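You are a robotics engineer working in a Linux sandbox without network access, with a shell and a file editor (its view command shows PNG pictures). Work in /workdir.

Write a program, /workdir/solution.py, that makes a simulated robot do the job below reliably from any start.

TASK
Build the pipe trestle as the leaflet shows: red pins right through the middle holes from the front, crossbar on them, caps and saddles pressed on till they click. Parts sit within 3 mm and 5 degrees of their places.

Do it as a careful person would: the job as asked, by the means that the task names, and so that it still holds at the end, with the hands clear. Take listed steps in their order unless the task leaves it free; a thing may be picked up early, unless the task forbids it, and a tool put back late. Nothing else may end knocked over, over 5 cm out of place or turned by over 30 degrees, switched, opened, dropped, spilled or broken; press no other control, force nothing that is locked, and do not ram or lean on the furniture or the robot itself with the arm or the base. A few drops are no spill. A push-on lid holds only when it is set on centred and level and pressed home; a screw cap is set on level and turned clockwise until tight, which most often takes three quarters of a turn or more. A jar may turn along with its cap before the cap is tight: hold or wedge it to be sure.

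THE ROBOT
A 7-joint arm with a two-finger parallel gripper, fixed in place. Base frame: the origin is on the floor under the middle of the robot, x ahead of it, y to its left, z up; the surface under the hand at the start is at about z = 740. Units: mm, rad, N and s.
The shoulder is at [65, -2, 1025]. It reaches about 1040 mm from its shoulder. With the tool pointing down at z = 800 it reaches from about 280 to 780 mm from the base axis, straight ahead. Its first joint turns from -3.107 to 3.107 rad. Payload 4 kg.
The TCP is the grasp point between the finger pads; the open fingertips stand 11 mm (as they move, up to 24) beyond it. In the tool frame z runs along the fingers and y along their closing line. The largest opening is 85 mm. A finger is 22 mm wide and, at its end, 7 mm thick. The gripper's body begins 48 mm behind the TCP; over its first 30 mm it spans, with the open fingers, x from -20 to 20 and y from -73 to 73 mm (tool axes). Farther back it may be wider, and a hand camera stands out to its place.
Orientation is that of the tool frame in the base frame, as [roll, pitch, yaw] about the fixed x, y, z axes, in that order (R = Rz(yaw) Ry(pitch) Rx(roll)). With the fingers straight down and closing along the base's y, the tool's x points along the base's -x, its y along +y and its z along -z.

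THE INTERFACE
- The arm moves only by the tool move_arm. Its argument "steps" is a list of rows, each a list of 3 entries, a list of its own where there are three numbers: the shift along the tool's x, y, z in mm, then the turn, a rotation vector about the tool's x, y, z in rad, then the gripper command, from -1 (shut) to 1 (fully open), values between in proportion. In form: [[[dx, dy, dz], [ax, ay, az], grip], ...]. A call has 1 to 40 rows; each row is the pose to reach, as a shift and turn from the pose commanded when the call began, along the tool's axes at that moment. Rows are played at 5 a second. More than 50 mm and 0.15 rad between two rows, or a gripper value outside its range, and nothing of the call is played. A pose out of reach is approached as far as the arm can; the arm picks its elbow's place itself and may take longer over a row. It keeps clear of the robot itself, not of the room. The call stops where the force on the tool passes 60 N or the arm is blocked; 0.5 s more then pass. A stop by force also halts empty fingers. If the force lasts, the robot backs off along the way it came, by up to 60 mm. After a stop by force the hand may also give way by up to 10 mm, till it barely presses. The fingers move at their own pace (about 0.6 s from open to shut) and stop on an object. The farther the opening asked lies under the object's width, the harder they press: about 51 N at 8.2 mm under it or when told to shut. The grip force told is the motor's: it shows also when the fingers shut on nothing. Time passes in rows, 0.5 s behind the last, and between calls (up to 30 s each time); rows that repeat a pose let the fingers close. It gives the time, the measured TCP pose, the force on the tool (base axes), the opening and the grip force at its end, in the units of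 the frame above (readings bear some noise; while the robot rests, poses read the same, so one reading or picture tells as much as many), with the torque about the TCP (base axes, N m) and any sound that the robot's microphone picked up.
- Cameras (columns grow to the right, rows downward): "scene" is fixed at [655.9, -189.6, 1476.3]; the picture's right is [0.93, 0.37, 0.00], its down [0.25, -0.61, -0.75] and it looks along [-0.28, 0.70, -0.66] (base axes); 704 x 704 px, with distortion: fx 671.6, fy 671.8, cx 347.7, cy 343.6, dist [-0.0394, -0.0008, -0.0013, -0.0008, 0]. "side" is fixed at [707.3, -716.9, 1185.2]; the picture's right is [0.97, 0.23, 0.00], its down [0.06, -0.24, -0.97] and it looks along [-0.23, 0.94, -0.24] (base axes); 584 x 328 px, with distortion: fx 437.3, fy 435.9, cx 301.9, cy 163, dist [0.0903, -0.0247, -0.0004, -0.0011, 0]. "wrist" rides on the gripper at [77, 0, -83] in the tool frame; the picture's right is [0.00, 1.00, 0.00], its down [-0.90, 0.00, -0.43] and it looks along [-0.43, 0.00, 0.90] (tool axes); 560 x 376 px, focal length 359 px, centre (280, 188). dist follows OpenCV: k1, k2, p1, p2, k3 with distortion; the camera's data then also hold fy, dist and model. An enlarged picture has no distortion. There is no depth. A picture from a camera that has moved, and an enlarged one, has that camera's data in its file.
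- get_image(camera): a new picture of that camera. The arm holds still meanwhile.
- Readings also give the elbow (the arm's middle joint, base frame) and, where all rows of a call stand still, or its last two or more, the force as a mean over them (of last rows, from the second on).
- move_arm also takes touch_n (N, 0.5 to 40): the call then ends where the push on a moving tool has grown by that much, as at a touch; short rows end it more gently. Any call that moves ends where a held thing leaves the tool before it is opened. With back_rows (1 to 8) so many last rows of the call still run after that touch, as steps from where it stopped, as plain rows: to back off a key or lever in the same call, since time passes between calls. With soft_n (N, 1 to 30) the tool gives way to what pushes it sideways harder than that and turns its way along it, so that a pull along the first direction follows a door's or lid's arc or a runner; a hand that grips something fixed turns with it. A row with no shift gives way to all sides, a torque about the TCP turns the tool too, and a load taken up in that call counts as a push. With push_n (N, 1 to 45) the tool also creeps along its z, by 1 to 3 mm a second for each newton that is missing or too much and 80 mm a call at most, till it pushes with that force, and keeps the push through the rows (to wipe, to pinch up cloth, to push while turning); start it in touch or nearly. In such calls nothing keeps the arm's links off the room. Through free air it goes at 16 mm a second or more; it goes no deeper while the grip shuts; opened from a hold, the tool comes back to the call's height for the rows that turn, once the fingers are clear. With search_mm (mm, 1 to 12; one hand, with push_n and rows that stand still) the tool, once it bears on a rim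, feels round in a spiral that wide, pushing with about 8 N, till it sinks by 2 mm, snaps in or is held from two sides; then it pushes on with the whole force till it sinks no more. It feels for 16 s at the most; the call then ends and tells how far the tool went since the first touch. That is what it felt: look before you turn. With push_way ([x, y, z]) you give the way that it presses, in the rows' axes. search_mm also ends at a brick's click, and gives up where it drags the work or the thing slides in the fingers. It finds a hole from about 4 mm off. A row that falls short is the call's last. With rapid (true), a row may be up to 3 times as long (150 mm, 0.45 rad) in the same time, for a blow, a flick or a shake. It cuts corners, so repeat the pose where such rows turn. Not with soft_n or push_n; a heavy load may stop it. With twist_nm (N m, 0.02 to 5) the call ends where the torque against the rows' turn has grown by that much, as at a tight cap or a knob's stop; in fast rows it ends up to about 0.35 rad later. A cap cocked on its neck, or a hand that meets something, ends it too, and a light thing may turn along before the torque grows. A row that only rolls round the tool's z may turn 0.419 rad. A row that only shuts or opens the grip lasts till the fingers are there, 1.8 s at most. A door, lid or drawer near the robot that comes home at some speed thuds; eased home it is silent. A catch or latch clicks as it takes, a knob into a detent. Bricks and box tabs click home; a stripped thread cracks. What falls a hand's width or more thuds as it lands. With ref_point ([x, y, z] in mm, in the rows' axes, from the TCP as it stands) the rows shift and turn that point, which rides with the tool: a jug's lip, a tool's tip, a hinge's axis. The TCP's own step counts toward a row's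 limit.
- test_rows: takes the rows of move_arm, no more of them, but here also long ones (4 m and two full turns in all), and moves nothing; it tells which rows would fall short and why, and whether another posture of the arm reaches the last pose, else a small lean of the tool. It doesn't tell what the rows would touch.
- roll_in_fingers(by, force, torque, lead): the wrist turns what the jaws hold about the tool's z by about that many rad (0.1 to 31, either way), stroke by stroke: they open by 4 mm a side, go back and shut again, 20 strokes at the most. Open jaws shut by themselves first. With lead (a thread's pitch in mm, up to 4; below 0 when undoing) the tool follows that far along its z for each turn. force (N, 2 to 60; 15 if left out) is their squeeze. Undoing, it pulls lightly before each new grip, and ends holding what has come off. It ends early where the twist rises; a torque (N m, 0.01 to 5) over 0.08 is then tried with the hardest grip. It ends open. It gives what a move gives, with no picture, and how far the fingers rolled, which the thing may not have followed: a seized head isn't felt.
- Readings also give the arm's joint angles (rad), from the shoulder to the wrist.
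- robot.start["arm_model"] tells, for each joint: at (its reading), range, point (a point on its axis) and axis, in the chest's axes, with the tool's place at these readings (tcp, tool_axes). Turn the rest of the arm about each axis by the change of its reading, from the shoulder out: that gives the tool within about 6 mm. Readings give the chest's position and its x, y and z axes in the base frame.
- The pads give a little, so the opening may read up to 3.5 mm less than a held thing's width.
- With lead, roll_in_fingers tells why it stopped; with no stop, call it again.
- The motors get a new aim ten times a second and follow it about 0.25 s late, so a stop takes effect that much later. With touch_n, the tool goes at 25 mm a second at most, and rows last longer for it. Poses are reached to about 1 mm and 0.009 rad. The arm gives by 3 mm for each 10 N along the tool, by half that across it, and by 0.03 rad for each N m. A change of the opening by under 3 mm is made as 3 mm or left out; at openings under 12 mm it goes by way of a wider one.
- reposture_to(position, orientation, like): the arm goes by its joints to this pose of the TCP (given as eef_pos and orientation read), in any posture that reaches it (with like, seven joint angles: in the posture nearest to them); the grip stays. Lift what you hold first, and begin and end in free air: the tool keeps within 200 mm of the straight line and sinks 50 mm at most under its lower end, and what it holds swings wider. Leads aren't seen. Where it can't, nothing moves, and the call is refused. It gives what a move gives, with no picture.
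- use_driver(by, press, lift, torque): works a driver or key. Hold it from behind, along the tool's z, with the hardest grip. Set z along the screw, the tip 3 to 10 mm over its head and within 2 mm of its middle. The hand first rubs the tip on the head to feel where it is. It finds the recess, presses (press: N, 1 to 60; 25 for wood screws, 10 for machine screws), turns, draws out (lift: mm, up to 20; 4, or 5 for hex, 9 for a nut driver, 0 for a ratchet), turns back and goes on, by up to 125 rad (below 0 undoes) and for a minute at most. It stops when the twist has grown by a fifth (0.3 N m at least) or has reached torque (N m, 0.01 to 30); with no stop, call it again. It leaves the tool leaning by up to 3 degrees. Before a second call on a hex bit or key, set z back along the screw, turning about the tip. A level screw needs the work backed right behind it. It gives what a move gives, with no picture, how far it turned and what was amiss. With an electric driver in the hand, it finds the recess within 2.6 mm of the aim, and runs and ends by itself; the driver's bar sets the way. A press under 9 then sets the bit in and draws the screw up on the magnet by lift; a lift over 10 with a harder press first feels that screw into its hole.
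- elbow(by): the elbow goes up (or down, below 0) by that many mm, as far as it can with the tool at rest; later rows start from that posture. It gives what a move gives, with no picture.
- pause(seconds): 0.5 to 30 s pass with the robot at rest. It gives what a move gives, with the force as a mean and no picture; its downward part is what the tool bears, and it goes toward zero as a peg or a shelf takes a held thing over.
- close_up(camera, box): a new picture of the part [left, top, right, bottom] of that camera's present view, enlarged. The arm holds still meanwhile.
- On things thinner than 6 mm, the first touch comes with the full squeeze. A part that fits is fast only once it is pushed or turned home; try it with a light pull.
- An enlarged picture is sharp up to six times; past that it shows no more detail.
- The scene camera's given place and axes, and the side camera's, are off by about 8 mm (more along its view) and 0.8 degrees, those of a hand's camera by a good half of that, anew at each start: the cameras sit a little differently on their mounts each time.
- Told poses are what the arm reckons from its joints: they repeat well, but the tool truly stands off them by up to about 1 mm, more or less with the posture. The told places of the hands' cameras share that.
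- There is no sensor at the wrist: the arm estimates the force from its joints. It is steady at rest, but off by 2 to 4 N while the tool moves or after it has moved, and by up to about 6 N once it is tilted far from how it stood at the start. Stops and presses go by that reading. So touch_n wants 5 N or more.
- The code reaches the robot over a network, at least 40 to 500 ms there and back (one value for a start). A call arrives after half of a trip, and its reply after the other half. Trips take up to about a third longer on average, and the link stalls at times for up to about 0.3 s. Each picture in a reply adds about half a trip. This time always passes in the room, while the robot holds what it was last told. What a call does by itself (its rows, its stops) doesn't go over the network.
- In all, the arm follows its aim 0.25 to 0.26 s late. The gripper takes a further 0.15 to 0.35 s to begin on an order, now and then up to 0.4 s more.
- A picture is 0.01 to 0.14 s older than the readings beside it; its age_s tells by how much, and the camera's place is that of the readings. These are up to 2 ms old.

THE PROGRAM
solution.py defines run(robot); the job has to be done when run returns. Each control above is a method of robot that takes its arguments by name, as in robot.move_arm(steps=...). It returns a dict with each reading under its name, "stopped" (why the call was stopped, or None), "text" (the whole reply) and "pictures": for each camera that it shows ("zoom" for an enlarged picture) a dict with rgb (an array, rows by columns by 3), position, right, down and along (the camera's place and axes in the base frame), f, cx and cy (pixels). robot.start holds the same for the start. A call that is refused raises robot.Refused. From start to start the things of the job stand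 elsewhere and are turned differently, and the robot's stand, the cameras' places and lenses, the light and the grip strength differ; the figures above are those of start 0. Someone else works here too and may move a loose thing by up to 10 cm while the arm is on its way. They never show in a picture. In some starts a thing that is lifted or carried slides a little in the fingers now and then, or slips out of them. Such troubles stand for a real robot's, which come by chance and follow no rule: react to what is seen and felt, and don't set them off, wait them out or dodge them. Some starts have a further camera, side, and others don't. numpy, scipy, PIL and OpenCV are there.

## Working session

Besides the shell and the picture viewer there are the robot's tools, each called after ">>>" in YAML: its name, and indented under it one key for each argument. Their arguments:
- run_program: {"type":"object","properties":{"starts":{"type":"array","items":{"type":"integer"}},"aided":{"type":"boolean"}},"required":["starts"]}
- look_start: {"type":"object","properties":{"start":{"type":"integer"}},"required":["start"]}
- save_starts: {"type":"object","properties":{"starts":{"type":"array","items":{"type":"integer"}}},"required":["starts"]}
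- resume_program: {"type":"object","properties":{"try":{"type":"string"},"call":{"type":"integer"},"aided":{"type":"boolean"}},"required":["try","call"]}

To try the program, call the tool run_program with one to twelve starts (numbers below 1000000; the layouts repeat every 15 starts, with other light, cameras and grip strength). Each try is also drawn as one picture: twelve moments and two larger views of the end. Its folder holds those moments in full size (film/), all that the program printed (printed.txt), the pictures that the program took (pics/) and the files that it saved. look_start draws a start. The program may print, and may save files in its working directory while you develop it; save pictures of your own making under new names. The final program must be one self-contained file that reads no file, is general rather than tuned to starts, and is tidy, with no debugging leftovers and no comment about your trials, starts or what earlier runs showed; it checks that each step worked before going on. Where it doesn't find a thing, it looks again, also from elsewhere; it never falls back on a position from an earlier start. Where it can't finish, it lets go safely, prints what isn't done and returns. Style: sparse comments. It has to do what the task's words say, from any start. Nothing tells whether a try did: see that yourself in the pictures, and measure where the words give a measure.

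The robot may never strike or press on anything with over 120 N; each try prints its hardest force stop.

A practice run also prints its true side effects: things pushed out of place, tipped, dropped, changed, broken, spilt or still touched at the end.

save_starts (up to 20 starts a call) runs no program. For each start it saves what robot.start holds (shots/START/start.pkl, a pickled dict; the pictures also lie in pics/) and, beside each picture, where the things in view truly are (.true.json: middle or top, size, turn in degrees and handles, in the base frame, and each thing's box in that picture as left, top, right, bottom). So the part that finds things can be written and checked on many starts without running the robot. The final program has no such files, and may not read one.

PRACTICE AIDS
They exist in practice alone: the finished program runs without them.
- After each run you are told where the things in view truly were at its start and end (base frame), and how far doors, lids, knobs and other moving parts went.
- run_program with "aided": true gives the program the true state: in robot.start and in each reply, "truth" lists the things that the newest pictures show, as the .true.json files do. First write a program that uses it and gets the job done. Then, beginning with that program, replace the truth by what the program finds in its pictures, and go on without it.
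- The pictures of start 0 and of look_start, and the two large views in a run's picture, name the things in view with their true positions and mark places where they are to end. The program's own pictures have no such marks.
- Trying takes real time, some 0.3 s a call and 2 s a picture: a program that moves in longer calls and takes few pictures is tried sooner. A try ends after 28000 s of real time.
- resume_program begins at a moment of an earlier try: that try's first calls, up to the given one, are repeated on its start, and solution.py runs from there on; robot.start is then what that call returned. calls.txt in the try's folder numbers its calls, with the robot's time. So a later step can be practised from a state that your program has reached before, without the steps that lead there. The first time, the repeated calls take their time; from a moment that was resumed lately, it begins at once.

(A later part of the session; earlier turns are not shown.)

View /workdir/runs/026_start307/film.png

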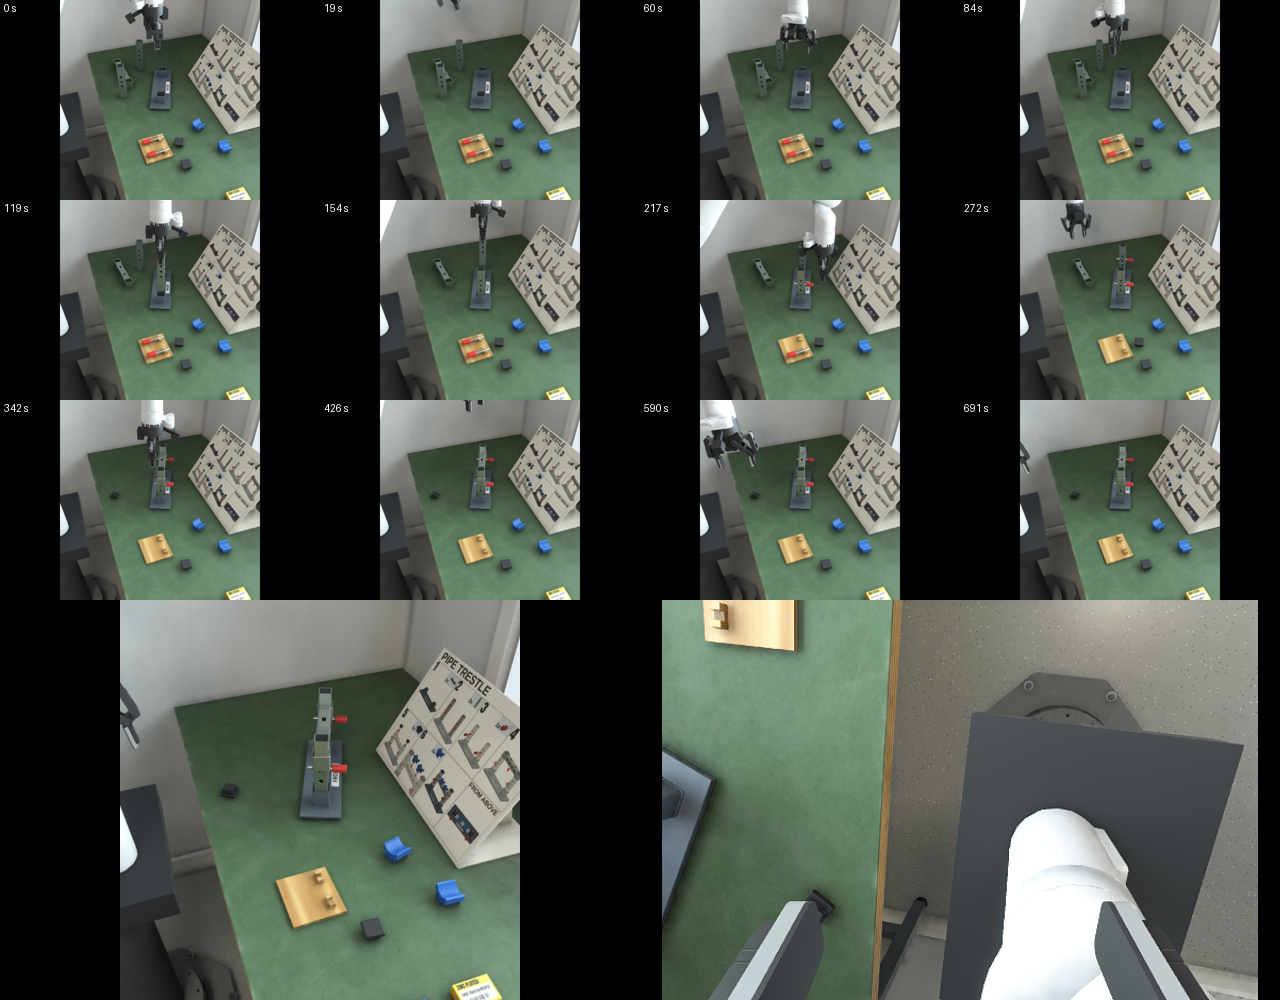

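```bash
cd /workdir && cat dev/p3_arm.py
```

```text
# ---------------------------------------------------------------- moving the arm

SHOULDER = np.array([60, 0, 1025.0])
UPPER_ARM, FOREARM, WRIST = 420.8, 314.4, 309.5
LONGEST = 716.0
MAST_HEAD, MAST_ROOM = np.array([-20, 157, 1530.0]), 160.0
PLAY, SLIGHT, HOVER = 16.0, 7.0, 70.0
DOWN = turn(EX, np.pi)
MOUNT = frame((77, 0, -83), Rotation.from_matrix([[0, -.9027, -.4303], [1, 0, 0], [0, -.4303, .9027]]).as_matrix())


class Trouble(Exception):
    """A step did not go as planned; patience is how often the same may happen before it is given up."""
    patience = 4


class NoWay(Trouble):
    """The hand cannot get there from where it is."""


class Lost(Trouble):
    """A thing is not where it was thought to be."""

    def __init__(self, thing, how, patience=7):
        super().__init__(f"the {thing.kind} {how}")
        self.thing, self.patience = thing, patience


def posture(T):
    """With the elbow up: the arm's stretch, the wrist's twist and bend, the hand's roll and the room to the stand's mast."""
    def dot(a, b):
        return np.clip((a * b).sum(-1), -1, 1)

    x, y, z, at = np.moveaxis(np.asarray(T)[..., :3, :], -1, 0)
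    way = at - WRIST * z - SHOULDER
    stretch, side = np.linalg.norm(way, axis=-1), unit(np.cross(EZ, way))
    sag = np.arccos(np.clip((FOREARM ** 2 + stretch ** 2 - UPPER_ARM ** 2) / (2 * FOREARM * stretch), -1, 1))[..., None]
    forearm = unit(way) * np.cos(sag) + np.cross(side, unit(way)) * np.sin(sag)
    hinge = unit(np.cross(forearm, z))
    head = MAST_HEAD - SHOULDER - way
    room = np.linalg.norm(head - forearm * np.clip((head * forearm).sum(-1, keepdims=True), -FOREARM, 0), axis=-1)
    room = np.minimum(room, MAST_ROOM + 300 * (1.65 - np.arctan2(way[..., 1], way[..., 0])))
    return stretch, np.arccos(dot(hinge, side)), np.arccos(dot(forearm, z)), np.arctan2(dot(hinge, x), -dot(hinge, y)), room


def reachable(T, slack=0.0):
    stretch, twist, bend, roll, room = posture(T)
    return ((stretch > 270 - 200 * slack) & (stretch < LONGEST + 50 * slack) & (twist < 1.4 + 2 * slack)
            & (bend > .3 - slack) & (bend < 1.95 + slack) & (np.abs(roll) < 2.97 + slack)
            & (room > MAST_ROOM - 80 * min(slack, .2)))


def polar(T):
    """A tool pose as bearing, radius, height, lean (two) and spin; at spin 0 the camera points outward."""
    x, y = T[:2, 3] - SHOULDER[:2]
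    bearing = np.arctan2(y, x)
    R = (turn(EZ, -bearing) @ T @ DOWN)[:3, :3]
    lean = unit(np.cross(EZ, R[:, 2])) * np.arccos(np.clip(R[2, 2], -1, 1))
    return np.array([bearing, np.hypot(x, y), T[2, 3], lean[0], lean[1], yaw_of(rot(-lean) @ R)])


def wound(T, roll):
    """The polar form with the spin on the same turn as the hand's last joint."""
    c = polar(T)
    c[5] = roll + wrap(c[5] - roll)
    return c


def from_polar(c):
    bearing, radius, z, lean_x, lean_y, spin = c
    return flat(*SHOULDER[:2], 0, bearing) @ frame((radius, 0, z), rot((lean_x, lean_y, 0))) @ turn(EZ, spin) @ DOWN


def leaned(T):
    """The pose, leaned about the TCP as far as it takes to keep the wrist within reach."""
    way = T[:3, 3] - SHOULDER
    far = np.linalg.norm(way)
    most = np.arccos(np.clip((far ** 2 + WRIST ** 2 - LONGEST ** 2) / (2 * far * WRIST), -1, 1))
    excess = max(0.0, np.arccos(np.clip(T[:3, 2] @ way / far, -1, 1)) - most)
    return frame(T[:3, 3], rot(unit(np.cross(T[:3, 2], way)) * excess) @ T[:3, :3])


def line(A, B, step=30.0, angle=.11):
    distance, swing = apart(A, B)
    count = int(max(distance / step, swing / angle)) + 1
    spin = rotvec(A[:3, :3].T @ B[:3, :3])
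    return [frame(A[:3, 3] + (B - A)[:3, 3] * s, A[:3, :3] @ rot(spin * s)) for s in np.arange(1, count + 1) / count]


def arc(a, b):
    change = np.abs(b - a)
    length = np.linalg.norm([change[0] * max(a[1], b[1]), change[1], change[2]])
    count = int(max(length / 30, (change[0] + change[5] + np.hypot(change[3], change[4])) / .11)) + 1
    return [leaned(from_polar(a + (b - a) * s)) for s in np.arange(1, count + 1) / count]


def clearance(poses, carried, fixed, enough=40.0):
    """For each pose, the least gap between the solids carried there and the fixed ones."""
    def spread(T, boxes):
        halves = (T[..., :3, :3] * (boxes[:, 1] - boxes[:, 0])[:, None] / 2).reshape(-1, 3, 3)
        return ((T[..., :3, :3] * boxes.mean(1)[:, None]).sum(-1) + T[..., :3, 3]).reshape(-1, 3), halves

    least = np.full(len(poses), float(enough))
    if not (len(poses) and carried and fixed):
        return least
    a, A = spread(np.array(poses)[:, None] @ np.array([T for T, _ in carried]), np.array([b for _, b in carried]))
    b, B = spread(np.array([T for T, _ in fixed]), np.array([b for _, b in fixed]))
    i, j = np.nonzero((np.abs(a[:, None] - b) - np.abs(A).sum(2)[:, None] - np.abs(B).sum(2)).max(2) < enough)
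    u, v = A[i].transpose(0, 2, 1), B[j].transpose(0, 2, 1)
    axes = unit(np.hstack([u, v, np.cross(u[:, :, None], v[:, None]).reshape(-1, 9, 3) + 1e-6]))
    gaps = np.abs(axes @ (a[i] - b[j])[..., None])[..., 0] - np.abs(axes @ A[i]).sum(2) - np.abs(axes @ B[j]).sum(2)
    np.minimum.at(least, i // len(carried), gaps.max(1))
    return least


def backed(T, distance):
    return T @ frame((0, 0, -distance))


def route(A, roll, B, carried, fixed):
    """Poses from A to B: straight if that is short and free, else over the top of what stands between."""
    def free(poses, margin):
        return clearance(poses, carried, fixed, margin + 1).min() > margin

    def crest(c, height, inward, lean, bearing):
        return np.r_[min(c[0], bearing), max(c[1] - inward, min(c[1], 330)), height, c[3:5] * lean, c[5]]

    first, last = clearance([A, B], carried, fixed) - 1.5
    a, b = wound(A, roll), wound(B, posture(B)[3])
    if apart(A, B)[0] < 150 and free(arc(a, b), min(first, last, 25)) and reachable(arc(a, b), .1).all():
        return arc(a, b)
    bearings = [np.pi] + [bearing for bearing in (1.35, 1.15) if bearing < max(a[0], b[0])]
    for wanted, back, slack in ((25, 0, .1), (12, 60, .1), (4, 30, .1), (12, 0, 9), (4, 30, 9)):
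        start, end = wound(backed(A, back), a[5]), wound(backed(B, back), b[5])
        for rise, *course in itertools.product(range(0, 400, 25), (0, 70, 140), (1, .4), bearings):
            height = max(start[2], end[2]) + rise
            up, over = crest(start, height, *course), crest(end, height, *course)
            across = arc(up, over)
            if height > 1280 or not free(across, wanted):
                continue
            leave, arrive = arc(start, up), arc(over, end)
            if back:
                leave, arrive = arc(a, start) + leave, arrive + arc(end, b)
            if (free(leave, min(first, wanted / 2)) and free(arrive, min(last, wanted / 2))
                    and reachable(leave + across + arrive, slack).all()):
                return leave + across + arrive
    raise NoWay("there is no free way for the hand")


def hand(width):
    return [(frame(), box) for box in hand_boxes(width)]


class Arm:
    def __init__(self, robot):
        self.robot = robot
        self.opening, self.clicks = 85.0, 0
        self.held, self.in_hand, self.held_width = None, None, 0.0
        self.read(robot.start)
        self.aim = self.T

    def read(self, reply):
        self.T = frame(reply["eef_pos"], Rotation.from_euler("xyz", reply["orientation"]).as_matrix())
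        self.width, self.joints = reply["gripper_width"], reply["joint angles"]
        self.clicks += any(line.startswith("heard") and ("snap" in line or "click" in line)
                           for line in reply["text"].splitlines())
        self.force = np.array(reply["contact_force"], float)
        if self.held:
            self.held.T = self.T @ self.in_hand

    def solids(self):
        width = self.width if self.held else max(self.width, self.opening)
        return hand(width) + ([(self.in_hand, box) for box in self.held.shape.boxes] if self.held else [])

    def play(self, poses, rest=0, **options):
        """Goes through the poses and tells whether the last one was reached."""
        poses = list(poses) + list(poses[-1:]) * rest
        grip = float(np.clip(self.opening / 42.5 - 1, -1, 1))
        while poses:
            count = 22 if len(poses) > 25 else len(poses)
            batch, poses = poses[:count], poses[count:]
            steps = [inverse(self.aim) @ T for T in batch]
            rows = [[T[:3, 3].tolist(), rotvec(T[:3, :3]).tolist(), grip] for T in steps]
            try:
                reply = self.robot.move_arm(steps=rows, **options)
            except self.robot.Refused as refusal:
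                raise Trouble(f"a move was refused: {refusal}") from None
            self.read(reply)
            log_move(self, batch, options, reply)  #dbg
            distance, angle = apart(self.T, batch[-1])
            short = reply["stopped"] or "out of reach" in reply["text"]
            self.aim = self.T if short or (rest and not poses and (distance > 3 or angle > .025)) else batch[-1]
            if self.held and ("left the tool" in reply["text"] or self.width < self.held_width - 6):
                self.lose()
            if short:
                return False
        return True

    def lose(self):
        part, self.held = self.held, None
        self.set_opening(self.held_width + SLIGHT)
        self.back_off()
        raise Lost(part, "slipped out of the fingers")

    def slide(self, T, step=15.0, rest=1, **options):
        return self.play(line(self.aim, T, step), rest, **options)

    def back_off(self):
        self.slide(leaned(backed(self.T, 45)), rest=2)

    def set_opening(self, opening):
        self.opening = opening
        self.play([self.aim], 2)

    def press(self, way, force):
        """Presses with this force; the commanded pose then lies beyond the tool by what the arm gives."""
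        self.play([self.aim], 5, push_n=force, push_way=(way @ self.aim[:3, :3]).tolist())
        self.aim = shifted(self.T, way * force * .55)

    def reach(self, T, rest=3):
        for _ in range(3):
            self.slide(T, rest=rest)
            if np.allclose(self.aim, T):
                return
            if np.linalg.norm(self.force) > 12:
                self.back_off()
                break
        raise Trouble("the hand did not get to its place")

    def trim(self, T, point=(0, 0, 0)):
        """Corrects the aim until this point of the tool reads where the pose T has it."""
        self.reach(T)
        for _ in range(3):
            spin = rotvec(T[:3, :3] @ self.T[:3, :3].T)
            spin *= np.abs(spin) > .005
            at = carry(self.T, point)
            shift = carry(T, point) - at
            if np.abs(shift).max() < .6 and not spin.any():
                break
            self.play([frame(at + shift, rot(spin)) @ shifted(self.aim, -at)], 3)
            self.aim = T

    def leave_mast(self):
        """Swings away from the mast without rising toward its head."""
        here = wound(self.aim, self.joints[6])
        if here[0] > 1.1 and posture(self.aim)[4] < MAST_ROOM:
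            self.play(arc(here, np.r_[1.1, here[1:]]), 3)

    def raise_elbow(self):
        if abs(self.joints[2]) > .45:
            with contextlib.suppress(self.robot.Refused):
                self.read(self.robot.elbow(by=200))

    def untwist(self):
        """Changes to the plain posture of the arm, with the tool ending where it is."""
        bearing, *_, spin = polar(self.T)
        with contextlib.suppress(self.robot.Refused):
            self.read(self.robot.reposture_to(
                position=self.T[:3, 3].tolist(), orientation=Rotation.from_matrix(self.T[:3, :3]).as_euler("xyz").tolist(),
                like=[float(bearing), .3, 0, 1.45, 0, 1.4, float(spin)]))
            self.aim = self.T
            log("!! untwisted", np.array(self.joints))  #dbg
```

```bash
cd /workdir && sed -n '28,48p;236,306p' runs/026_start307/log.txt | cut -c1-200; sed -n '1,32p' runs/026_start124/log.txt | grep -v " mv " | cut -c1-250
```

```text
[41] search crossbar 0.77/0.86/774 0.33/0.44/-13 0.33/0.53/98 0.33/0.31/-261 0.32/0.50/47 0.31/0.50/71 best crossbar (399.9 275.0 758.0) yaw 93.7 tilt 0.0 sc 0.86 ev 774
[41] search post 0.71/0.74/71 0.65/0.86/391 0.35/0.33/-51 0.32/0.31/-44 0.30/0.27/-105 0.30/0.31/-65 best post (362.4 106.5 825.0) yaw 71.5 tilt 0.0 sc 0.86 ev 391
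[41] search pin 0.59/0.74/66 0.57/0.77/56 0.47/0.53/11 0.46/0.73/63 0.46/0.75/53 0.42/0.40/-3 best pin (403.0 -256.0 755.0) yaw -91.7 tilt 0.0 sc 0.74 ev 66
[41] search saddle 0.74/0.94/143 0.72/0.95/163 0.45/0.38/-21 0.43/0.61/47 0.41/0.27/-48 0.40/0.33/-36 best saddle (633.4 -320.2 755.5) yaw 83.7 tilt 0.0 sc 0.95 ev 163
[41] search cap 0.50/0.94/71 0.49/0.97/109 0.30/0.30/-31 0.29/0.31/-15 0.28/0.27/-18 0.28/0.45/0 best cap (489.0 -240.0 750.5) yaw 62.4 tilt 0.0 sc 0.97 ev 109
[41] mount 17 [ 0.13 -8.09  0.81] [ 0.73  0.12 -0.18] foot (547.6 96.9 767.0) yaw 66.6 tilt 0.0 sc 0.93 ev 1352
[41] thing foot (547.6 96.9 767.0) yaw 66.6 tilt 0.0 sc 0.93 ev 1352
[41] thing leaflet (782.9 -60.0 872.5) yaw -93.7 tilt 60.0 sc 0.99 ev 237
[41] thing crossbar (399.9 275.0 758.0) yaw 93.7 tilt 0.0 sc 0.85 ev 1465
[41] thing post (362.6 106.9 825.0) yaw 71.1 tilt 0.0 sc 0.85 ev 614
[41] thing post (503.7 296.4 825.0) yaw 58.6 tilt 0.0 sc 0.86 ev 520
[41] thing pin (403.0 -256.0 755.0) yaw -91.7 tilt 0.0 sc 0.74 ev 66
[41] thing pin (403.3 -195.0 755.0) yaw -89.3 tilt 0.0 sc 0.77 ev 57
[41] thing saddle (633.4 -320.2 755.5) yaw 83.7 tilt 0.0 sc 0.95 ev 163
[41] thing saddle (594.5 -190.4 755.5) yaw 103.5 tilt 0.0 sc 0.94 ev 144
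[41] thing cap (489.0 -240.0 750.5) yaw 62.4 tilt 0.0 sc 0.97 ev 109
[41] thing cap (471.9 -335.8 750.5) yaw 82.0 tilt 0.0 sc 0.94 ev 72
[41] plan left post cost 6.62 rests 0 direct True w 30 [  0.   0. 140.] lean 0.00 side -1.00
[42]   mv t=99 22 [405.2 109.2 968.5] err [-0.2  0.1 -0.4] [-1. -3. -4.] F [-0.  1.  1.] w 46.00 j3,7 -0.01 0.17   
[43]   mv t=102 12 [362.5 107.3 963. ] err [-0.1  0.4 -0.2] [ 0. -4.  2.] F [0. 2. 2.] w 46.00 j3,7 0.07 -0.65   
[44] fit#2 post (362.7 106.8 825.0) yaw 71.3 tilt 0.0 sc 0.99 ev 80 true [363.0, 107.0, 825.0] -19.0
[160] fit#44 cap (488.7 -239.7 750.5) yaw 62.3 tilt 0.0 sc 0.99 ev 61 true [489.0, -240.0, 750.0] -118.0
[160] fit#45 cap (488.7 -239.7 750.5) yaw 62.3 tilt 0.0 sc 0.99 ev 61 true [489.0, -240.0, 750.0] -118.0
[161]   mv t=327 2 [ 489.1 -239.8  818.1] err [ 0.4 -0.1 -0.6] [ 2.  1. -0.] F [0. 2. 3.] w 50.40 j3,7 0.33 0.28   
[162]   mv t=329 4 [ 488.6 -240.   768. ] err [-0.1 -0.3 -0.7] [ 3.  2. -0.] F [1. 1. 2.] w 50.40 j3,7 0.29 0.30 {'touch_n': 10}  
[163]   mv t=331 4 [ 488.7 -240.   768.4] err [-0.  -0.3 -0.3] [ 2.  1. -0.] F [1. 1. 2.] w 50.40 j3,7 0.29 0.30   
[164] fit#46 cap (488.7 -239.9 750.5) yaw 62.4 tilt 0.0 sc 0.91 ev 53 true [489.0, -240.0, 750.0] -118.0
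[164] fit#47 cap (488.7 -239.9 750.5) yaw 62.4 tilt 0.0 sc 0.92 ev 54 true [489.0, -240.0, 750.0] -118.0
[165]   mv t=334 3 [ 488.7 -240.   768.4] err [-0.  -0.3 -0.3] [ 2.  1. -0.] F [1. 1. 2.] w 33.60 j3,7 0.29 0.30   
[166]   mv t=335 4 [ 488.5 -240.3  798.6] err [-0.2 -0.6 -0.1] [ 2.  1. -0.] F [1. 2. 0.] w 33.60 j3,7 0.31 0.29   
[167]   mv t=338 9 [409.8 -51.4 823.4] err [ 0.   0.1 -0.2] [-1. -3. -2.] F [-0.  0.  1.] w 33.60 j3,7 0.34 0.01   
[168]   mv t=340 14 [475.3   5.9 976.8] err [-9.2 -9.2 -0.2] [-2.  4. -5.] F [-1. -0.  2.] w 0.00 j3,7 0.38 -0.29  stopped in row 10: the held thing left the tool; the commanded pose is now the measur
[169]   mv t=342 3 [475.6   6.  976.9] err [0.3 0.1 0.1] [ 1. -2. -2.] F [-0.  0.  2.] w 40.50 j3,7 0.38 -0.29   
[170]   mv t=344 6 [ 475.8    5.5 1022.5] err [ 0.  -0.5  0.6] [-0.  0. -0.] F [ 0.  1. -0.] w 40.90 j3,7 0.38 -0.31   
[170] !! trouble left cap the cap slipped out of the fingers
[171]   mv t=349 21 [458.2 -13.9 970.1] err [ 0.4  0.1 -0.3] [-4.  3. -2.] F [1. 1. 2.] w 85.10 j3,7 0.73 -1.99   
[174]   mv t=356 17 [493.6 -12.7 970.3] err [-0.2  0.1 -0.1] [-4.  1. -5.] F [-0.  0.  1.] w 85.10 j3,7 0.18 -0.69   
[176]   mv t=360 18 [493.1  24.6 970.7] err [-0.1 -0.5  0.3] [-2. -3. -6.] F [0. 1. 1.] w 85.10 j3,7 -0.17 0.69   
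[178]   mv t=365 17 [457.1  25.2 970.5] err [-0.1 -0.2  0.1] [-0.  0. -3.] F [ 2.  1. -0.] w 85.10 j3,7 -0.51 2.07   
[179] views 4
[179] fit#48 saddle (593.8 -190.8 755.5) yaw 103.4 tilt 0.0 sc 0.95 ev 125 true [594.0, -191.0, 755.0] -77.0
[179] fit#49 cap (471.9 -335.8 750.5) yaw 82.0 tilt 0.0 sc 0.00 ev 0 true [471.0, -336.0, 750.0] -98.0
[179] search cap 0.32/0.95/100 0.21/0.18/-54 0.21/0.14/-58 0.18/0.29/-24 0.17/0.14/-57 0.16/0.19/-35 best cap (323.2 118.8 750.5) yaw 56.8 tilt 180.0 sc 0.95 ev 100
[179] search cap 0.42/0.95/100 0.41/0.61/20 0.32/0.95/99 0.32/0.95/100 0.31/0.27/-33 0.30/0.28/-30 0.29/0.28/-29 0.29/0.61/20 0.27/0.95/100 0.26/0.50/10 0.23/0.27/-31 0.22/0.27/-34 0.22/0.14/-57 0.21/
[179] blotch cap [326.11 117.91 754.  ] 0.48
[181]   mv t=372 13 [302.9 133.3 977.2] err [ 0.2 -0.1 -0.1] [ 0. -3. -5.] F [0. 1. 1.] w 85.10 j3,7 -0.68 1.99   
[184]   mv t=378 23 [346.4 128.8 977.4] err [ 0.1 -0.4  0.1] [-0.  4. -2.] F [0. 1. 1.] w 85.10 j3,7 -0.46 -0.07   
[187]   mv t=385 23 [320.6  93.5 977.5] err [-0.  -0.2  0.2] [ 2. -2.  1.] F [ 1.  2. -1.] w 85.10 j3,7 -0.28 -2.02   
[188] views 3
[188] study#1 cap [323. 119. 751.] -> cap (322.9 118.9 750.5) yaw 56.5 tilt 180.0 sc 0.97 ev 191 true [ 489. -240.  750.] [34.0, 34.0, 21.0] true [ 471. -336.  750.] [34.0, 34.0, 21.0]
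[189]   mv t=394 22 [ 391.1   78.5 1150.6] err [ 0.3  0.  -0.3] [-3.  5. -3.] F [-1.  2.  1.] w 85.10 j3,7 -0.21 -0.41   
[190]   mv t=399 22 [ 486.    33.4 1150.6] err [ 0.6  0.  -0.3] [-0.  6. -2.] F [-0.  3.  1.] w 85.10 j3,7 -0.44 1.73   
[191]   mv t=401 6 [ 494.1   28.  1150.3] err [ 0.4  0.1 -0.6] [-1.  1. -4.] F [-1.  1.  2.] w 85.10 j3,7 -0.47 1.92   
[194]   mv t=408 23 [ 534.5    4.9 1150.6] err [ 0.8 -0.7 -0.3] [ 4.  3. -3.] F [0. 2. 0.] w 85.10 j3,7 -0.05 -0.01   
[196]   mv t=414 23 [ 494.1  -17.7 1151.1] err [-0.2  0.   0.2] [-3. -0. -2.] F [2. 3. 0.] w 85.10 j3,7 0.34 -1.96   
[197] views 3
[197] in place? cap (511.7 6.5 917.5) yaw 65.9 tilt 8.9 sc 0.45 ev 1 short -2.89 aside 3.09 askew 0.16
[197] study#2 cap [507.   5. 910.] -> cap (511.7 6.5 917.5) yaw 65.9 tilt 8.9 sc 0.45 ev 1 true [ 489. -240.  750.] [34.0, 34.0, 21.0] true [ 471. -336.  750.] [34.0, 34.0, 21.0]
[198]   mv t=421 22 [ 517.1   55.7 1142.5] err [ 0.1 -0.1 -0.4] [-1.  2. -2.] F [0. 1. 1.] w 85.10 j3,7 -0.12 0.17   
[199]   mv t=426 21 [ 526.8  121.2 1136.2] err [ 0.8  0.  -0.2] [-2.  3. -6.] F [-0.  1. -0.] w 85.10 j3,7 -0.52 1.87   
[202]   mv t=433 23 [ 580.2  102.8 1136.2] err [ 0.4 -0.3 -0.2] [ 4.  1. -3.] F [1. 1. 0.] w 85.10 j3,7 0.15 0.05   
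[204]   mv t=439 23 [ 537.7   65.6 1136.7] err [ 0.7 -0.3  0.3] [-0. -1. -2.] F [ 1.  3. -0.] w 85.10 j3,7 0.61 -1.85   
[205] views 3
[205] search cap 0.35/0.44/0 0.34/0.59/6 0.32/0.43/0 0.31/0.28/-13 0.28/0.24/-21 0.27/0.31/-7 0.26/0.68/23 0.26/0.24/-11 0.26/0.29/-18 0.25/0.18/-19 0.25/0.30/-13 0.25/0.18/-11 0.24/0.24/-14 0.24/0.22
[205] thing foot (547.7 96.7 767.0) yaw 66.6 tilt 0.0 sc 0.88 ev 28
[205] thing leaflet (782.9 -60.0 872.5) yaw -93.7 tilt 60.0 sc 0.99 ev 237
[205] thing crossbar (547.2 97.2 869.5) yaw 66.5 tilt 0.0 sc 0.81 ev 110
[205] thing post (507.3 5.3 837.0) yaw 66.6 tilt 0.0 sc 1.00 ev 89
[205] thing post (587.1 189.1 837.0) yaw 66.6 tilt 0.0 sc 1.00 ev 90
[205] thing pin (597.4 185.0 847.0) yaw 66.6 tilt 0.0 sc 0.99 ev 29
[205] thing pin (517.8 1.0 847.0) yaw 66.6 tilt 0.0 sc 1.00 ev 18
[205] thing saddle (633.4 -320.2 755.5) yaw 83.7 tilt 0.0 sc 0.95 ev 163
[205] thing saddle (593.8 -190.8 755.5) yaw 103.4 tilt 0.0 sc 0.95 ev 125
[205] thing cap (322.9 118.9 750.5) yaw 56.5 tilt 180.0 sc 0.97 ev 191
[207]   mv t=446 11 [ 427.2  -49.7 1112.5] err [ 0.2 -0.2 -0.3] [-2. -1. -2.] F [0. 1. 1.] w 85.10 j3,7 0.41 -2.09   
[209]   mv t=450 17 [ 527.2  -46.9 1112.3] err [ 0.2 -0.9 -0.5] [ 2.  4. -6.] F [-0.  2.  0.] w 85.10 j3,7 0.19 -0.63   
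[211]   mv t=455 18 [ 525.9   58.8 1113.1] err [ 0.4 -0.5  0.3] [-4. -1. -6.] F [1. 1. 2.] w 85.10 j3,7 -0.16 0.63   
[213]   mv t=460 17 [ 425.4   59.5 1112.8] err [-0.  -0.5 -0. ] [ 2. -3. -5.] F [2. 1. 1.] w 85.10 j3,7 -0.41 2.08   
[214] views 4
[214] fit#50 saddle (632.7 -320.2 755.5) yaw 83.1 tilt 0.0 sc 0.86 ev 63 true [633.0, -321.0, 755.0] -97.0
[214] fit#51 saddle (593.8 -190.9 755.5) yaw 103.4 tilt 0.0 sc 0.90 ev 219 true [594.0, -191.0, 755.0] -77.0
[214] fit#52 cap (323.2 118.9 750.5) yaw 56.8 tilt 180.0 sc 0.96 ev 157 true [489.0, -240.0, 750.0] -118.0
[214] search cap 0.31/0.39/-19 0.29/0.23/-52 0.25/0.27/-31 0.24/0.16/-88 0.22/0.19/-55 0.21/0.41/-5 best cap (589.6 -183.2 750.5) yaw 13.7 tilt 180.0 sc 0.41 ev -5
[214] search cap 0.38/0.40/-14 0.37/0.30/-45 0.37/0.24/-48 0.31/0.42/-4 0.31/0.49/2 0.29/0.28/-41 0.29/0.24/-51 0.27/0.21/-51 0.27/0.13/-4 0.27/0.31/-25 0.27/0.30/-36 0.26/0.27/-48 0.26/0.26/-51 0.26/
[214] blotch cap [170.   -98.09 754.  ] 0.24
[214] blotch cap [239.     9.91 754.  ] 0.22
[215]   mv t=467 18 [ 178.8  -55.  1038.1] err [ 0.1 -0.1  0.3] [ 2. -2. -2.] F [0. 2. 1.] w 85.10 j3,7 0.00 1.82   
[217]   mv t=473 25 [ 139.1  -70.2 1038.3] err [0.3 0.1 0.2] [ 0. -2.  3.] F [1. 2. 1.] w 85.10 j3,7 0.02 -0.22   
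[219]   mv t=476 24 [ 123.6  -77.3 1035.4] err [27.   6.3  4.1] [-251.  134. 1323.] F [0. 0. 1.] w 85.10 j3,7 0.07 -0.91   out of reach, approached as far as the arm can: row 8 (row 8: the arm would m
[219] !! trouble left cap the arm was stopped on its way
[220]   mv t=480 22 [ 254.9  -95.  1035.7] err [-94.1 -45.2   0.3] [-62. -59. 267.] F [0. 2. 0.] w 85.10 j3,7 -0.00 -1.42   out of reach, approached as far as the arm can: row 14 (row 14: the arm woul
[220] !! trouble left cap the arm was stopped on its way
[2] search foot 0.54/0.85/84 0.37/0.64/40 0.35/0.57/26 0.34/0.49/8 best foot (451.7 322.4 778.2) yaw 136.1 tilt 0.0 sc 0.85 ev 84
[26] views 10
[26] search foot 0.72/0.45/-3 0.46/0.38/-56 0.44/0.44/-8 0.43/0.38/-56 best foot (444.5 324.4 764.1) yaw 136.1 tilt 0.0 sc 0.45 ev -4
[26] search foot 0.29/0.45/0 0.27/0.34/-20 0.25/0.24/-45 0.24/0.36/-15 best foot (611.3 450.2 767.1) yaw -47.4 tilt 0.0 sc 0.45 ev -0
[26] search foot 0.28/0.52/12 0.26/0.39/-12 0.25/0.45/0 0.25/0.39/-13 best foot (605.0 449.8 772.1) yaw -47.4 tilt 0.0 sc 0.52 ev 13
[26] fit#1 foot (606.2 449.6 767.0) yaw -47.4 tilt 0.0 sc 0.36 ev -78 true [451.0, 326.0, 767.0] 136.0
[26] search leaflet 0.43/0.66/11 best leaflet (608.3 509.0 872.5) yaw -46.4 tilt 60.0 sc 0.66 ev 12
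[41] views 7
[41] mount 10 [6.93 1.34 3.2 ] [ 2.72 -0.66 -0.51] foot (618.2 448.6 767.0) yaw -47.3 tilt 0.0 sc 0.35 ev -202
[44] search foot 0.54/0.85/82 0.38/0.67/47 0.35/0.60/30 0.34/0.50/9 best foot (451.7 322.2 778.3) yaw 136.1 tilt 0.0 sc 0.85 ev 83
```

```bash
cd /workdir && cat dev/p4_find.py
```

```text
# ---------------------------------------------------------------- finding things

LIKELY, SURE, CERTAIN = .45, .65, .72
SMALL = ("cap", "saddle", "pin")
FROM_ABOVE = View(dict(rgb=np.zeros((600, 600, 3)), f=1000.0, cx=300, cy=300),
                  frame((0, 0, TABLE_Z + 1400)) @ DOWN, Camera(), [])


class Layers:
    """The edges of several views, laid on level planes over a patch of the table and averaged."""

    def __init__(self, views, known, low, high, cell, border):
        self.cell, self.pad = cell, int(border / cell) + 2
        self.low = np.asarray(low, float)
        self.size = tuple(int(n) for n in (np.asarray(high) - self.low) / cell + 1)
        middle = np.r_[(self.low + high) / 2, TABLE_Z]
        self.views = [(view, cv2.GaussianBlur(view.rgb, (0, 0), max(.6, .55 * cell * view.scale(middle))),
                       view.free_of(known)) for view in views]
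        self.fields = {}

    def field(self, z, colour):
        z = round(z / 4) * 4
        if (z, *colour) not in self.fields:
            size = tuple(n + 2 * self.pad for n in self.size)
            plane = np.array([[self.cell, 0, 0], [0, self.cell, 0], [0, 0, z], [0, 0, 1.0]])
            plane[:2, 2] = self.low - self.pad * self.cell
            total = np.zeros((3, *size[::-1]), np.float32)
            for view, rgb, free in self.views:
                K = np.array([[view.f, 0, view.centre[0], 0], [0, view.f, view.centre[1], 0], [0, 0, 1, 0]])
                H = K @ inverse(view.T) @ plane
                valid = cv2.warpPerspective(free, H, size, flags=cv2.WARP_INVERSE_MAP | cv2.INTER_NEAREST)
                x, y, w, h = cv2.boundingRect(valid)
                if w * h < 9:
                    continue
                image = rgb @ np.float32(colour) if any(colour) else rgb
                image = cv2.warpPerspective(image, H @ [[1, 0, x], [0, 1, y], [0, 0, 1]], (w, h),
                                            flags=cv2.WARP_INVERSE_MAP | cv2.INTER_LINEAR,
                                            borderMode=cv2.BORDER_REPLICATE)
                gx, gy = (cv2.Sobel(image, -1, *d, scale=1 / 8) for d in ((1, 0), (0, 1)))
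                if any(colour):
                    a, b, weight = gx, gy, cv2.magnitude(gx, gy) + 4
                else:
                    xx, yy, xy = (cv2.transform(p, np.ones((1, 3))) for p in (gx * gx, gy * gy, gx * gy))
                    a, b, weight = xx - yy, 2 * xy, xx + yy + 30
                total[:, y:y + h, x:x + w] += np.stack([a / weight, b / weight, np.ones_like(a)]) * valid[y:y + h, x:x + w]
            self.fields[(z, *colour)] = total[:2] / (total[2] + .4)
        return self.fields[(z, *colour)]

    def match(self, points, angles, colours):
        """How well edges at these places, with normals at these angles, are met at each shift."""
        w, h = self.size
        total = np.zeros((h, w), np.float32)
        for (x, y, z), angle, colour in zip(points, angles, colours):
            i, j = round(y / self.cell) + self.pad, round(x / self.cell) + self.pad
            a, b = self.field(z, colour)[:, i:i + h, j:j + w]
            angle = angle if any(colour) else 2 * angle
            cv2.scaleAdd(a, np.cos(angle), total, total)
            cv2.scaleAdd(b, np.sin(angle), total, total)
        return total / len(points)

    def peaks(self, kind, T, count):
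        """The best places for the thing, lying as in T and turned any way, as pairs of merit and pose."""
        thing = Thing(kind, T)
        X, normal, colours = edge_samples(thing, FROM_ABOVE, [])
        pick = np.unique(np.linspace(0, len(X) - 1, 70).astype(int))
        X, angles = X[pick], np.arctan2(-normal[pick, 1], normal[pick, 0])
        colours = [tuple(pair.reshape(2, 3)[k % 3 // 2]) for k, pair in enumerate(colours[pick])]
        circuit = 2 * np.pi / (thing.shape.symmetry if abs(T[2, 2]) > .999 else 1)
        turns = max(4, int(circuit * np.linalg.norm(X[:, :2], axis=1).max() / (2.2 * self.cell)))
        best, best_yaw = np.full((2, *self.size[::-1]), -1, np.float32)
        for yaw in np.arange(turns) * circuit / turns:
            merit = self.match(carry(turn(EZ, yaw), X), angles + yaw, colours)
            best_yaw[merit > best] = yaw
            np.maximum(best, merit, out=best)
        found = []
        for _ in range(count):
            i, j = np.unravel_index(best.argmax(), best.shape)
            found.append((best[i, j], flat(*self.low + self.cell * np.array([j, i]), 0, best_yaw[i, j]) @ T))
            cv2.circle(best, (int(j), int(i)), int(16 / self.cell), -1, -1)
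        return found


def as_laid_out(kind):
    shape = SHAPES[kind]
    return [shape.resting(shape.rests[0], floor=PIN_REST if kind == "pin" else 0)]


def as_fallen(kind, floors=(0, PLATE_TOP)):
    shape = SHAPES[kind]
    return [shape.resting(R, floor=floor) for R in shape.rests for floor in floors]


def as_leaning(kind, floors=(0, PLATE_TOP)):
    shape, poses = SHAPES[kind], []
    for R, axis, floor in itertools.product(shape.rests, (0, 1), floors):
        extent = np.ptp(shape.hull @ R.T, axis=0)
        step = min(16 / extent[1 - axis], .45)
        if extent[2] < 100:
            for angle in np.arange(step, .7, step):
                poses += [shape.resting(rot(np.eye(3)[axis] * a) @ R, floor=floor) for a in (angle, -angle)]
    return poses


def views_of(point, views, most=5):
    showing = [view for view in views if view.inside(view.pixels(point))]
    return sorted(showing, key=lambda view: -view.scale(point))[:most]


def reversed_poses(thing):
    """Poses that show nearly the same outline as the thing's own."""
    if thing.kind == "pin":
        return [frame(thing.body, rot(EZ * np.pi) @ thing.T[:3, :3])]
    middle, over, quarter = thing.shape.middle, turn(EX, np.pi), turn(EZ, np.pi / 2)
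    turns = dict(foot=[turn(EZ, np.pi)], crossbar=[turn(EX, k * np.pi / 2) for k in (1, 2, 3)],
                 saddle=[over, quarter, quarter @ over], post=[over], cap=[over]).get(thing.kind, [])
    return [thing.T @ frame(middle) @ R @ frame(-middle) for R in turns]


def shows_mark(thing, views):
    """How plainly a pin's shaft or the crossbar's top slots show where this pose has them, from 0.3 to 1."""
    points, steps = carry(thing.T, thing.shape.mark[0]), []
    aside = thing.T[:3, 0] * thing.shape.mark[1]
    for view in views:
        if unit(view.T[:3, 3] - thing.middle) @ thing.T[:3, 2] > .18:
            uv = view.pixels(np.stack([points - aside, points, points + aside]))
            steps += list(np.linalg.norm(np.diff(view.read(uv), axis=0), axis=2).min(0)[view.inside(uv).all(0)])
    return np.interp(np.median(steps) if thing.kind == "pin" else np.mean(steps), (4, 14), (.3, 1)) if len(steps) > 4 else .7


def coloured(kind, view, pixels):
    """Which of the pixels have the colour of this kind of part; bare metal may have any."""
    rgb, table = view.read(pixels), view.camera.table
    r, g, b = np.moveaxis(rgb, -1, 0) / (rgb.max(-1) + 20)
    if kind == "cap":
        greyer = 2 * g - r - b < .4 * table @ (-1, 2, -1) / (table.max() + 20)
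        return greyer & (np.ptp([r, g, b], axis=0) < .3) & (rgb[..., 1] < 1.6 * table[1])
    return dict(saddle=(b > r + .27) & (b > g + .13) & (g > r), pin=(r > g + .18) & (g < b + .14)).get(kind, r >= 0)


def shows_colour(thing, views, known):
    (low, high), solids, shown = thing.shape.boxes[0], [s for other in known for s in other.solids()], []
    points = carry(thing.T, low + (high - low) * np.array(list(itertools.product((.2, .4, .6, .8), repeat=3))))
    for view in views:
        uv = view.pixels(points)
        free = view.inside(uv) & ~hidden(points, view.T[:3, 3], solids + view.hand)
        shown += list(coloured(thing.kind, view, uv[None])[0][free])
    return sum(shown) >= len(shown) / 2


def masks_of(known, spared):
    """The solids that blot out the picture, less the lowest one of some kinds: a part may lie on or against that."""
    return [s for thing in known for s in thing.solids()[thing.kind in spared:]]


def blotches(kind, views, known, area, count, cell=3.0):
    """Points where the views agree that something has the colour of a small part, each with its merit."""
    points = np.dstack(np.meshgrid(*(np.arange(*ends, cell) for ends in np.transpose(area)), TABLE_Z + 14))
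    right, shown = np.zeros((2, *points.shape[:2]), np.float32)
    for view in views:
        uv = view.pixels(points)
        free = cv2.remap(view.free_of(masks_of(known, () if kind == "cap" else ("foot",))), np.float32(uv), None, cv2.INTER_NEAREST)
        right += free * coloured(kind, view, uv)
        shown += free
    share = (right / (shown + .5)) ** 2
    merit = cv2.GaussianBlur(share, (0, 0), (5 if kind == "pin" else 8) / cell) - 1.3 * cv2.GaussianBlur(share, (0, 0), 35 / cell)
    found = []
    while len(found) < count and merit.max() > .2:
        i, j = np.unravel_index(merit.argmax(), merit.shape)
        log("blotch", kind, points[i, j], float(merit.max()))  #dbg
        found.append((merit.max(), points[i, j]))
        cv2.circle(merit, (int(j), int(i)), int(35 / cell), -1, -1)
    return found


def floor_under(point, known):
    """How far over the table the highest piece of the trestle beneath the point ends."""
    solids = [s for t in known if t.placed or t.kind == "foot" for s in t.solids()]
    tops = [carry(T, corners(box))[:, 2].max() for T, box in solids if hidden(point[None], point - 500 * EZ, [(T, box)])[0]]
    return max([top - TABLE_Z for top in tops if top < point[2] + 8], default=0.0)


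def at_rest(thing, floor):
    """The nearest pose in which the thing would lie firmly at this height."""
    shape, R = thing.shape, thing.T[:3, :3]
    up = max((R @ S[:3, :3] @ rest[2] for rest in shape.rests for S in shape.turns), key=lambda up: up[2])
    return shape.resting(rot(unit(np.cross(up, EZ)) * np.arccos(min(up[2], 1))) @ R, thing.middle[:2], floor)


def settle(kind, T, views, known, give):
    """The thing that this rough pose leads to. It is taken to lean or hover only if that fits clearly better."""
    def fitted(T, give):
        thing = Thing(kind, T)
        fit([thing], near, known, give, (4, 2.5, 1.5, 1, .7, .5))
        return thing

    near = views_of(carry(T, SHAPES[kind].middle), views)
    options = [fitted(T, give)]
    if options[0].score > .33:
        options += [fitted(T, give) for T in reversed_poses(options[0])]
    if give is ANY_WAY:
        for thing in [option for option in options if option.score > .4]:
            if kind == "pin":
                thing.T = thing.T @ turn(EY, np.arctan2(thing.T[2, 0], thing.T[2, 2]))
            floor, height = floor_under(thing.middle, known), carry(thing.T, thing.shape.hull)[:, 2].min() - TABLE_Z
            thing.evidence *= max(.75 - .012 * max(height - floor, -4 * height, 0), .1)
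            options.append(fitted(at_rest(thing, floor), ON_TABLE))
    for thing in options if SHAPES[kind].mark else ():
        thing.evidence *= shows_mark(thing, near)
    return max(options, key=lambda t: t.evidence * t.score)


def distinct(things, known):
    """The likely ones among the things, the best first and none in another's place."""
    kept = []
    for thing in sorted(things, key=lambda t: -t.evidence):
        taken = [s for other in [*known, *kept] for s in other.solids()]
        if thing.score > LIKELY and clearance([frame()], thing.solids(), taken)[0] > -4:
            kept.append(thing)
    return kept


def search(kind, views, known, area, poses, give, cell=2.0, tries=6, masked=True):
    """Looks for things of a kind between two corners of the table, lying as in one of the poses."""
    layers = Layers(views, masks_of(known, ("foot", "leaflet")) if masked else [], *area, cell, 1.2 * SHAPES[kind].radius + 10)
    peaks = [peak for T in poses for peak in layers.peaks(kind, T, max(2, tries // len(poses)))]
    peaks.sort(key=lambda peak: -peak[0])
    things = [settle(kind, T, views, known, give) for _, T in peaks[:tries]]
    log_search(kind, peaks, things)  #dbg
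    return distinct([t for t in things if shows_colour(t, views_of(t.middle, views), known)], known)


def search_at(kind, views, known, point, tries=8):
    """Tries all the ways in which a small part may lie with its body at about this point."""
    near = [t for t in known if clearance([frame(point)], [(frame(), span(1, 1, (0, 200)))], t.solids(), 120)[0] < 120]
    shifts, ranked, shape = 2.5 * level_shifts(3), [], SHAPES[kind]
    floors = {floor_under(point + (x, y, 0), near) for x in (-15, 15) for y in (-15, 15)}
    for T, yaw in itertools.product(as_fallen(kind, floors) + as_leaning(kind, floors), np.arange(0, 2 * np.pi, 9 / shape.radius)):
        thing = Thing(kind, turn(EZ, yaw) @ T)
        thing.T = shifted(thing.T, (point - thing.body) * (1, 1, 0))
        merit = agreement([thing], views, near, shifts, 2.0)
        ranked.append((merit.max(), shifted(thing.T, shifts[merit.argmax()])))
    ranked.sort(key=lambda pair: -pair[0])
    return [settle(kind, T, views, known, ANY_WAY) for _, T in ranked[:tries]]


def around(point, reach):
    return point[:2] - reach, point[:2] + reach


TABLE_AREA = np.array([(-50, -650), (1050, 1000)])
GRID = np.array([(x, y, TABLE_Z) for x in range(*TABLE_AREA[:, 0], 10) for y in range(*TABLE_AREA[:, 1], 10)])


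def table_colour(views, foot):
    angles = np.linspace(0, 2 * np.pi, 60)
    ring = carry(foot.T, np.c_[190 * np.cos(angles), 100 * np.sin(angles), 0 * angles])
    return np.median(np.vstack([v.read(v.pixels(ring)[None])[0][v.inside(v.pixels(ring))] for v in views]), axis=0)


def bare_table(views):
    """Which points of the grid show the table's own hue in one of the views."""
    def hue(rgb):
        return (rgb - rgb.mean(-1, keepdims=True)) / (rgb.sum(-1, keepdims=True) + 20)

    bare = np.zeros(len(GRID), bool)
    for view in views:
        own = hue(view.camera.table)
        mask = np.linalg.norm(hue(cv2.GaussianBlur(view.rgb, (0, 0), 1.5)) - own, axis=-1) < .6 * np.linalg.norm(own)
        mask = cv2.morphologyEx(np.uint8(mask), cv2.MORPH_OPEN, np.ones((5, 5), np.uint8))
        uv = view.pixels(GRID)
        shown = view.inside(uv)
        bare[shown] |= mask[uv[shown, 1].astype(int), uv[shown, 0].astype(int)] > 0
    return bare


def walls(bare):
    """Upright slabs along those edges of the table, as far as it was seen, that face away from the robot."""
    hull = cv2.approxPolyDP(cv2.convexHull(np.float32(GRID[bare, :2])), 15, True)[:, 0]
    slabs = []
    for a, b in zip(hull, np.roll(hull, -1, 0)):
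        out = unit((b - a)[::-1] * (1, -1))
        out *= np.sign(out @ (a - hull.mean(0)))
        if out @ a > 300:
            slabs.append((flat(*(a + b) / 2, 0, np.arctan2(out[1], out[0])),
                          span((0, 300), np.linalg.norm(b - a) + 1000, (0, 2000))))
    return slabs
```

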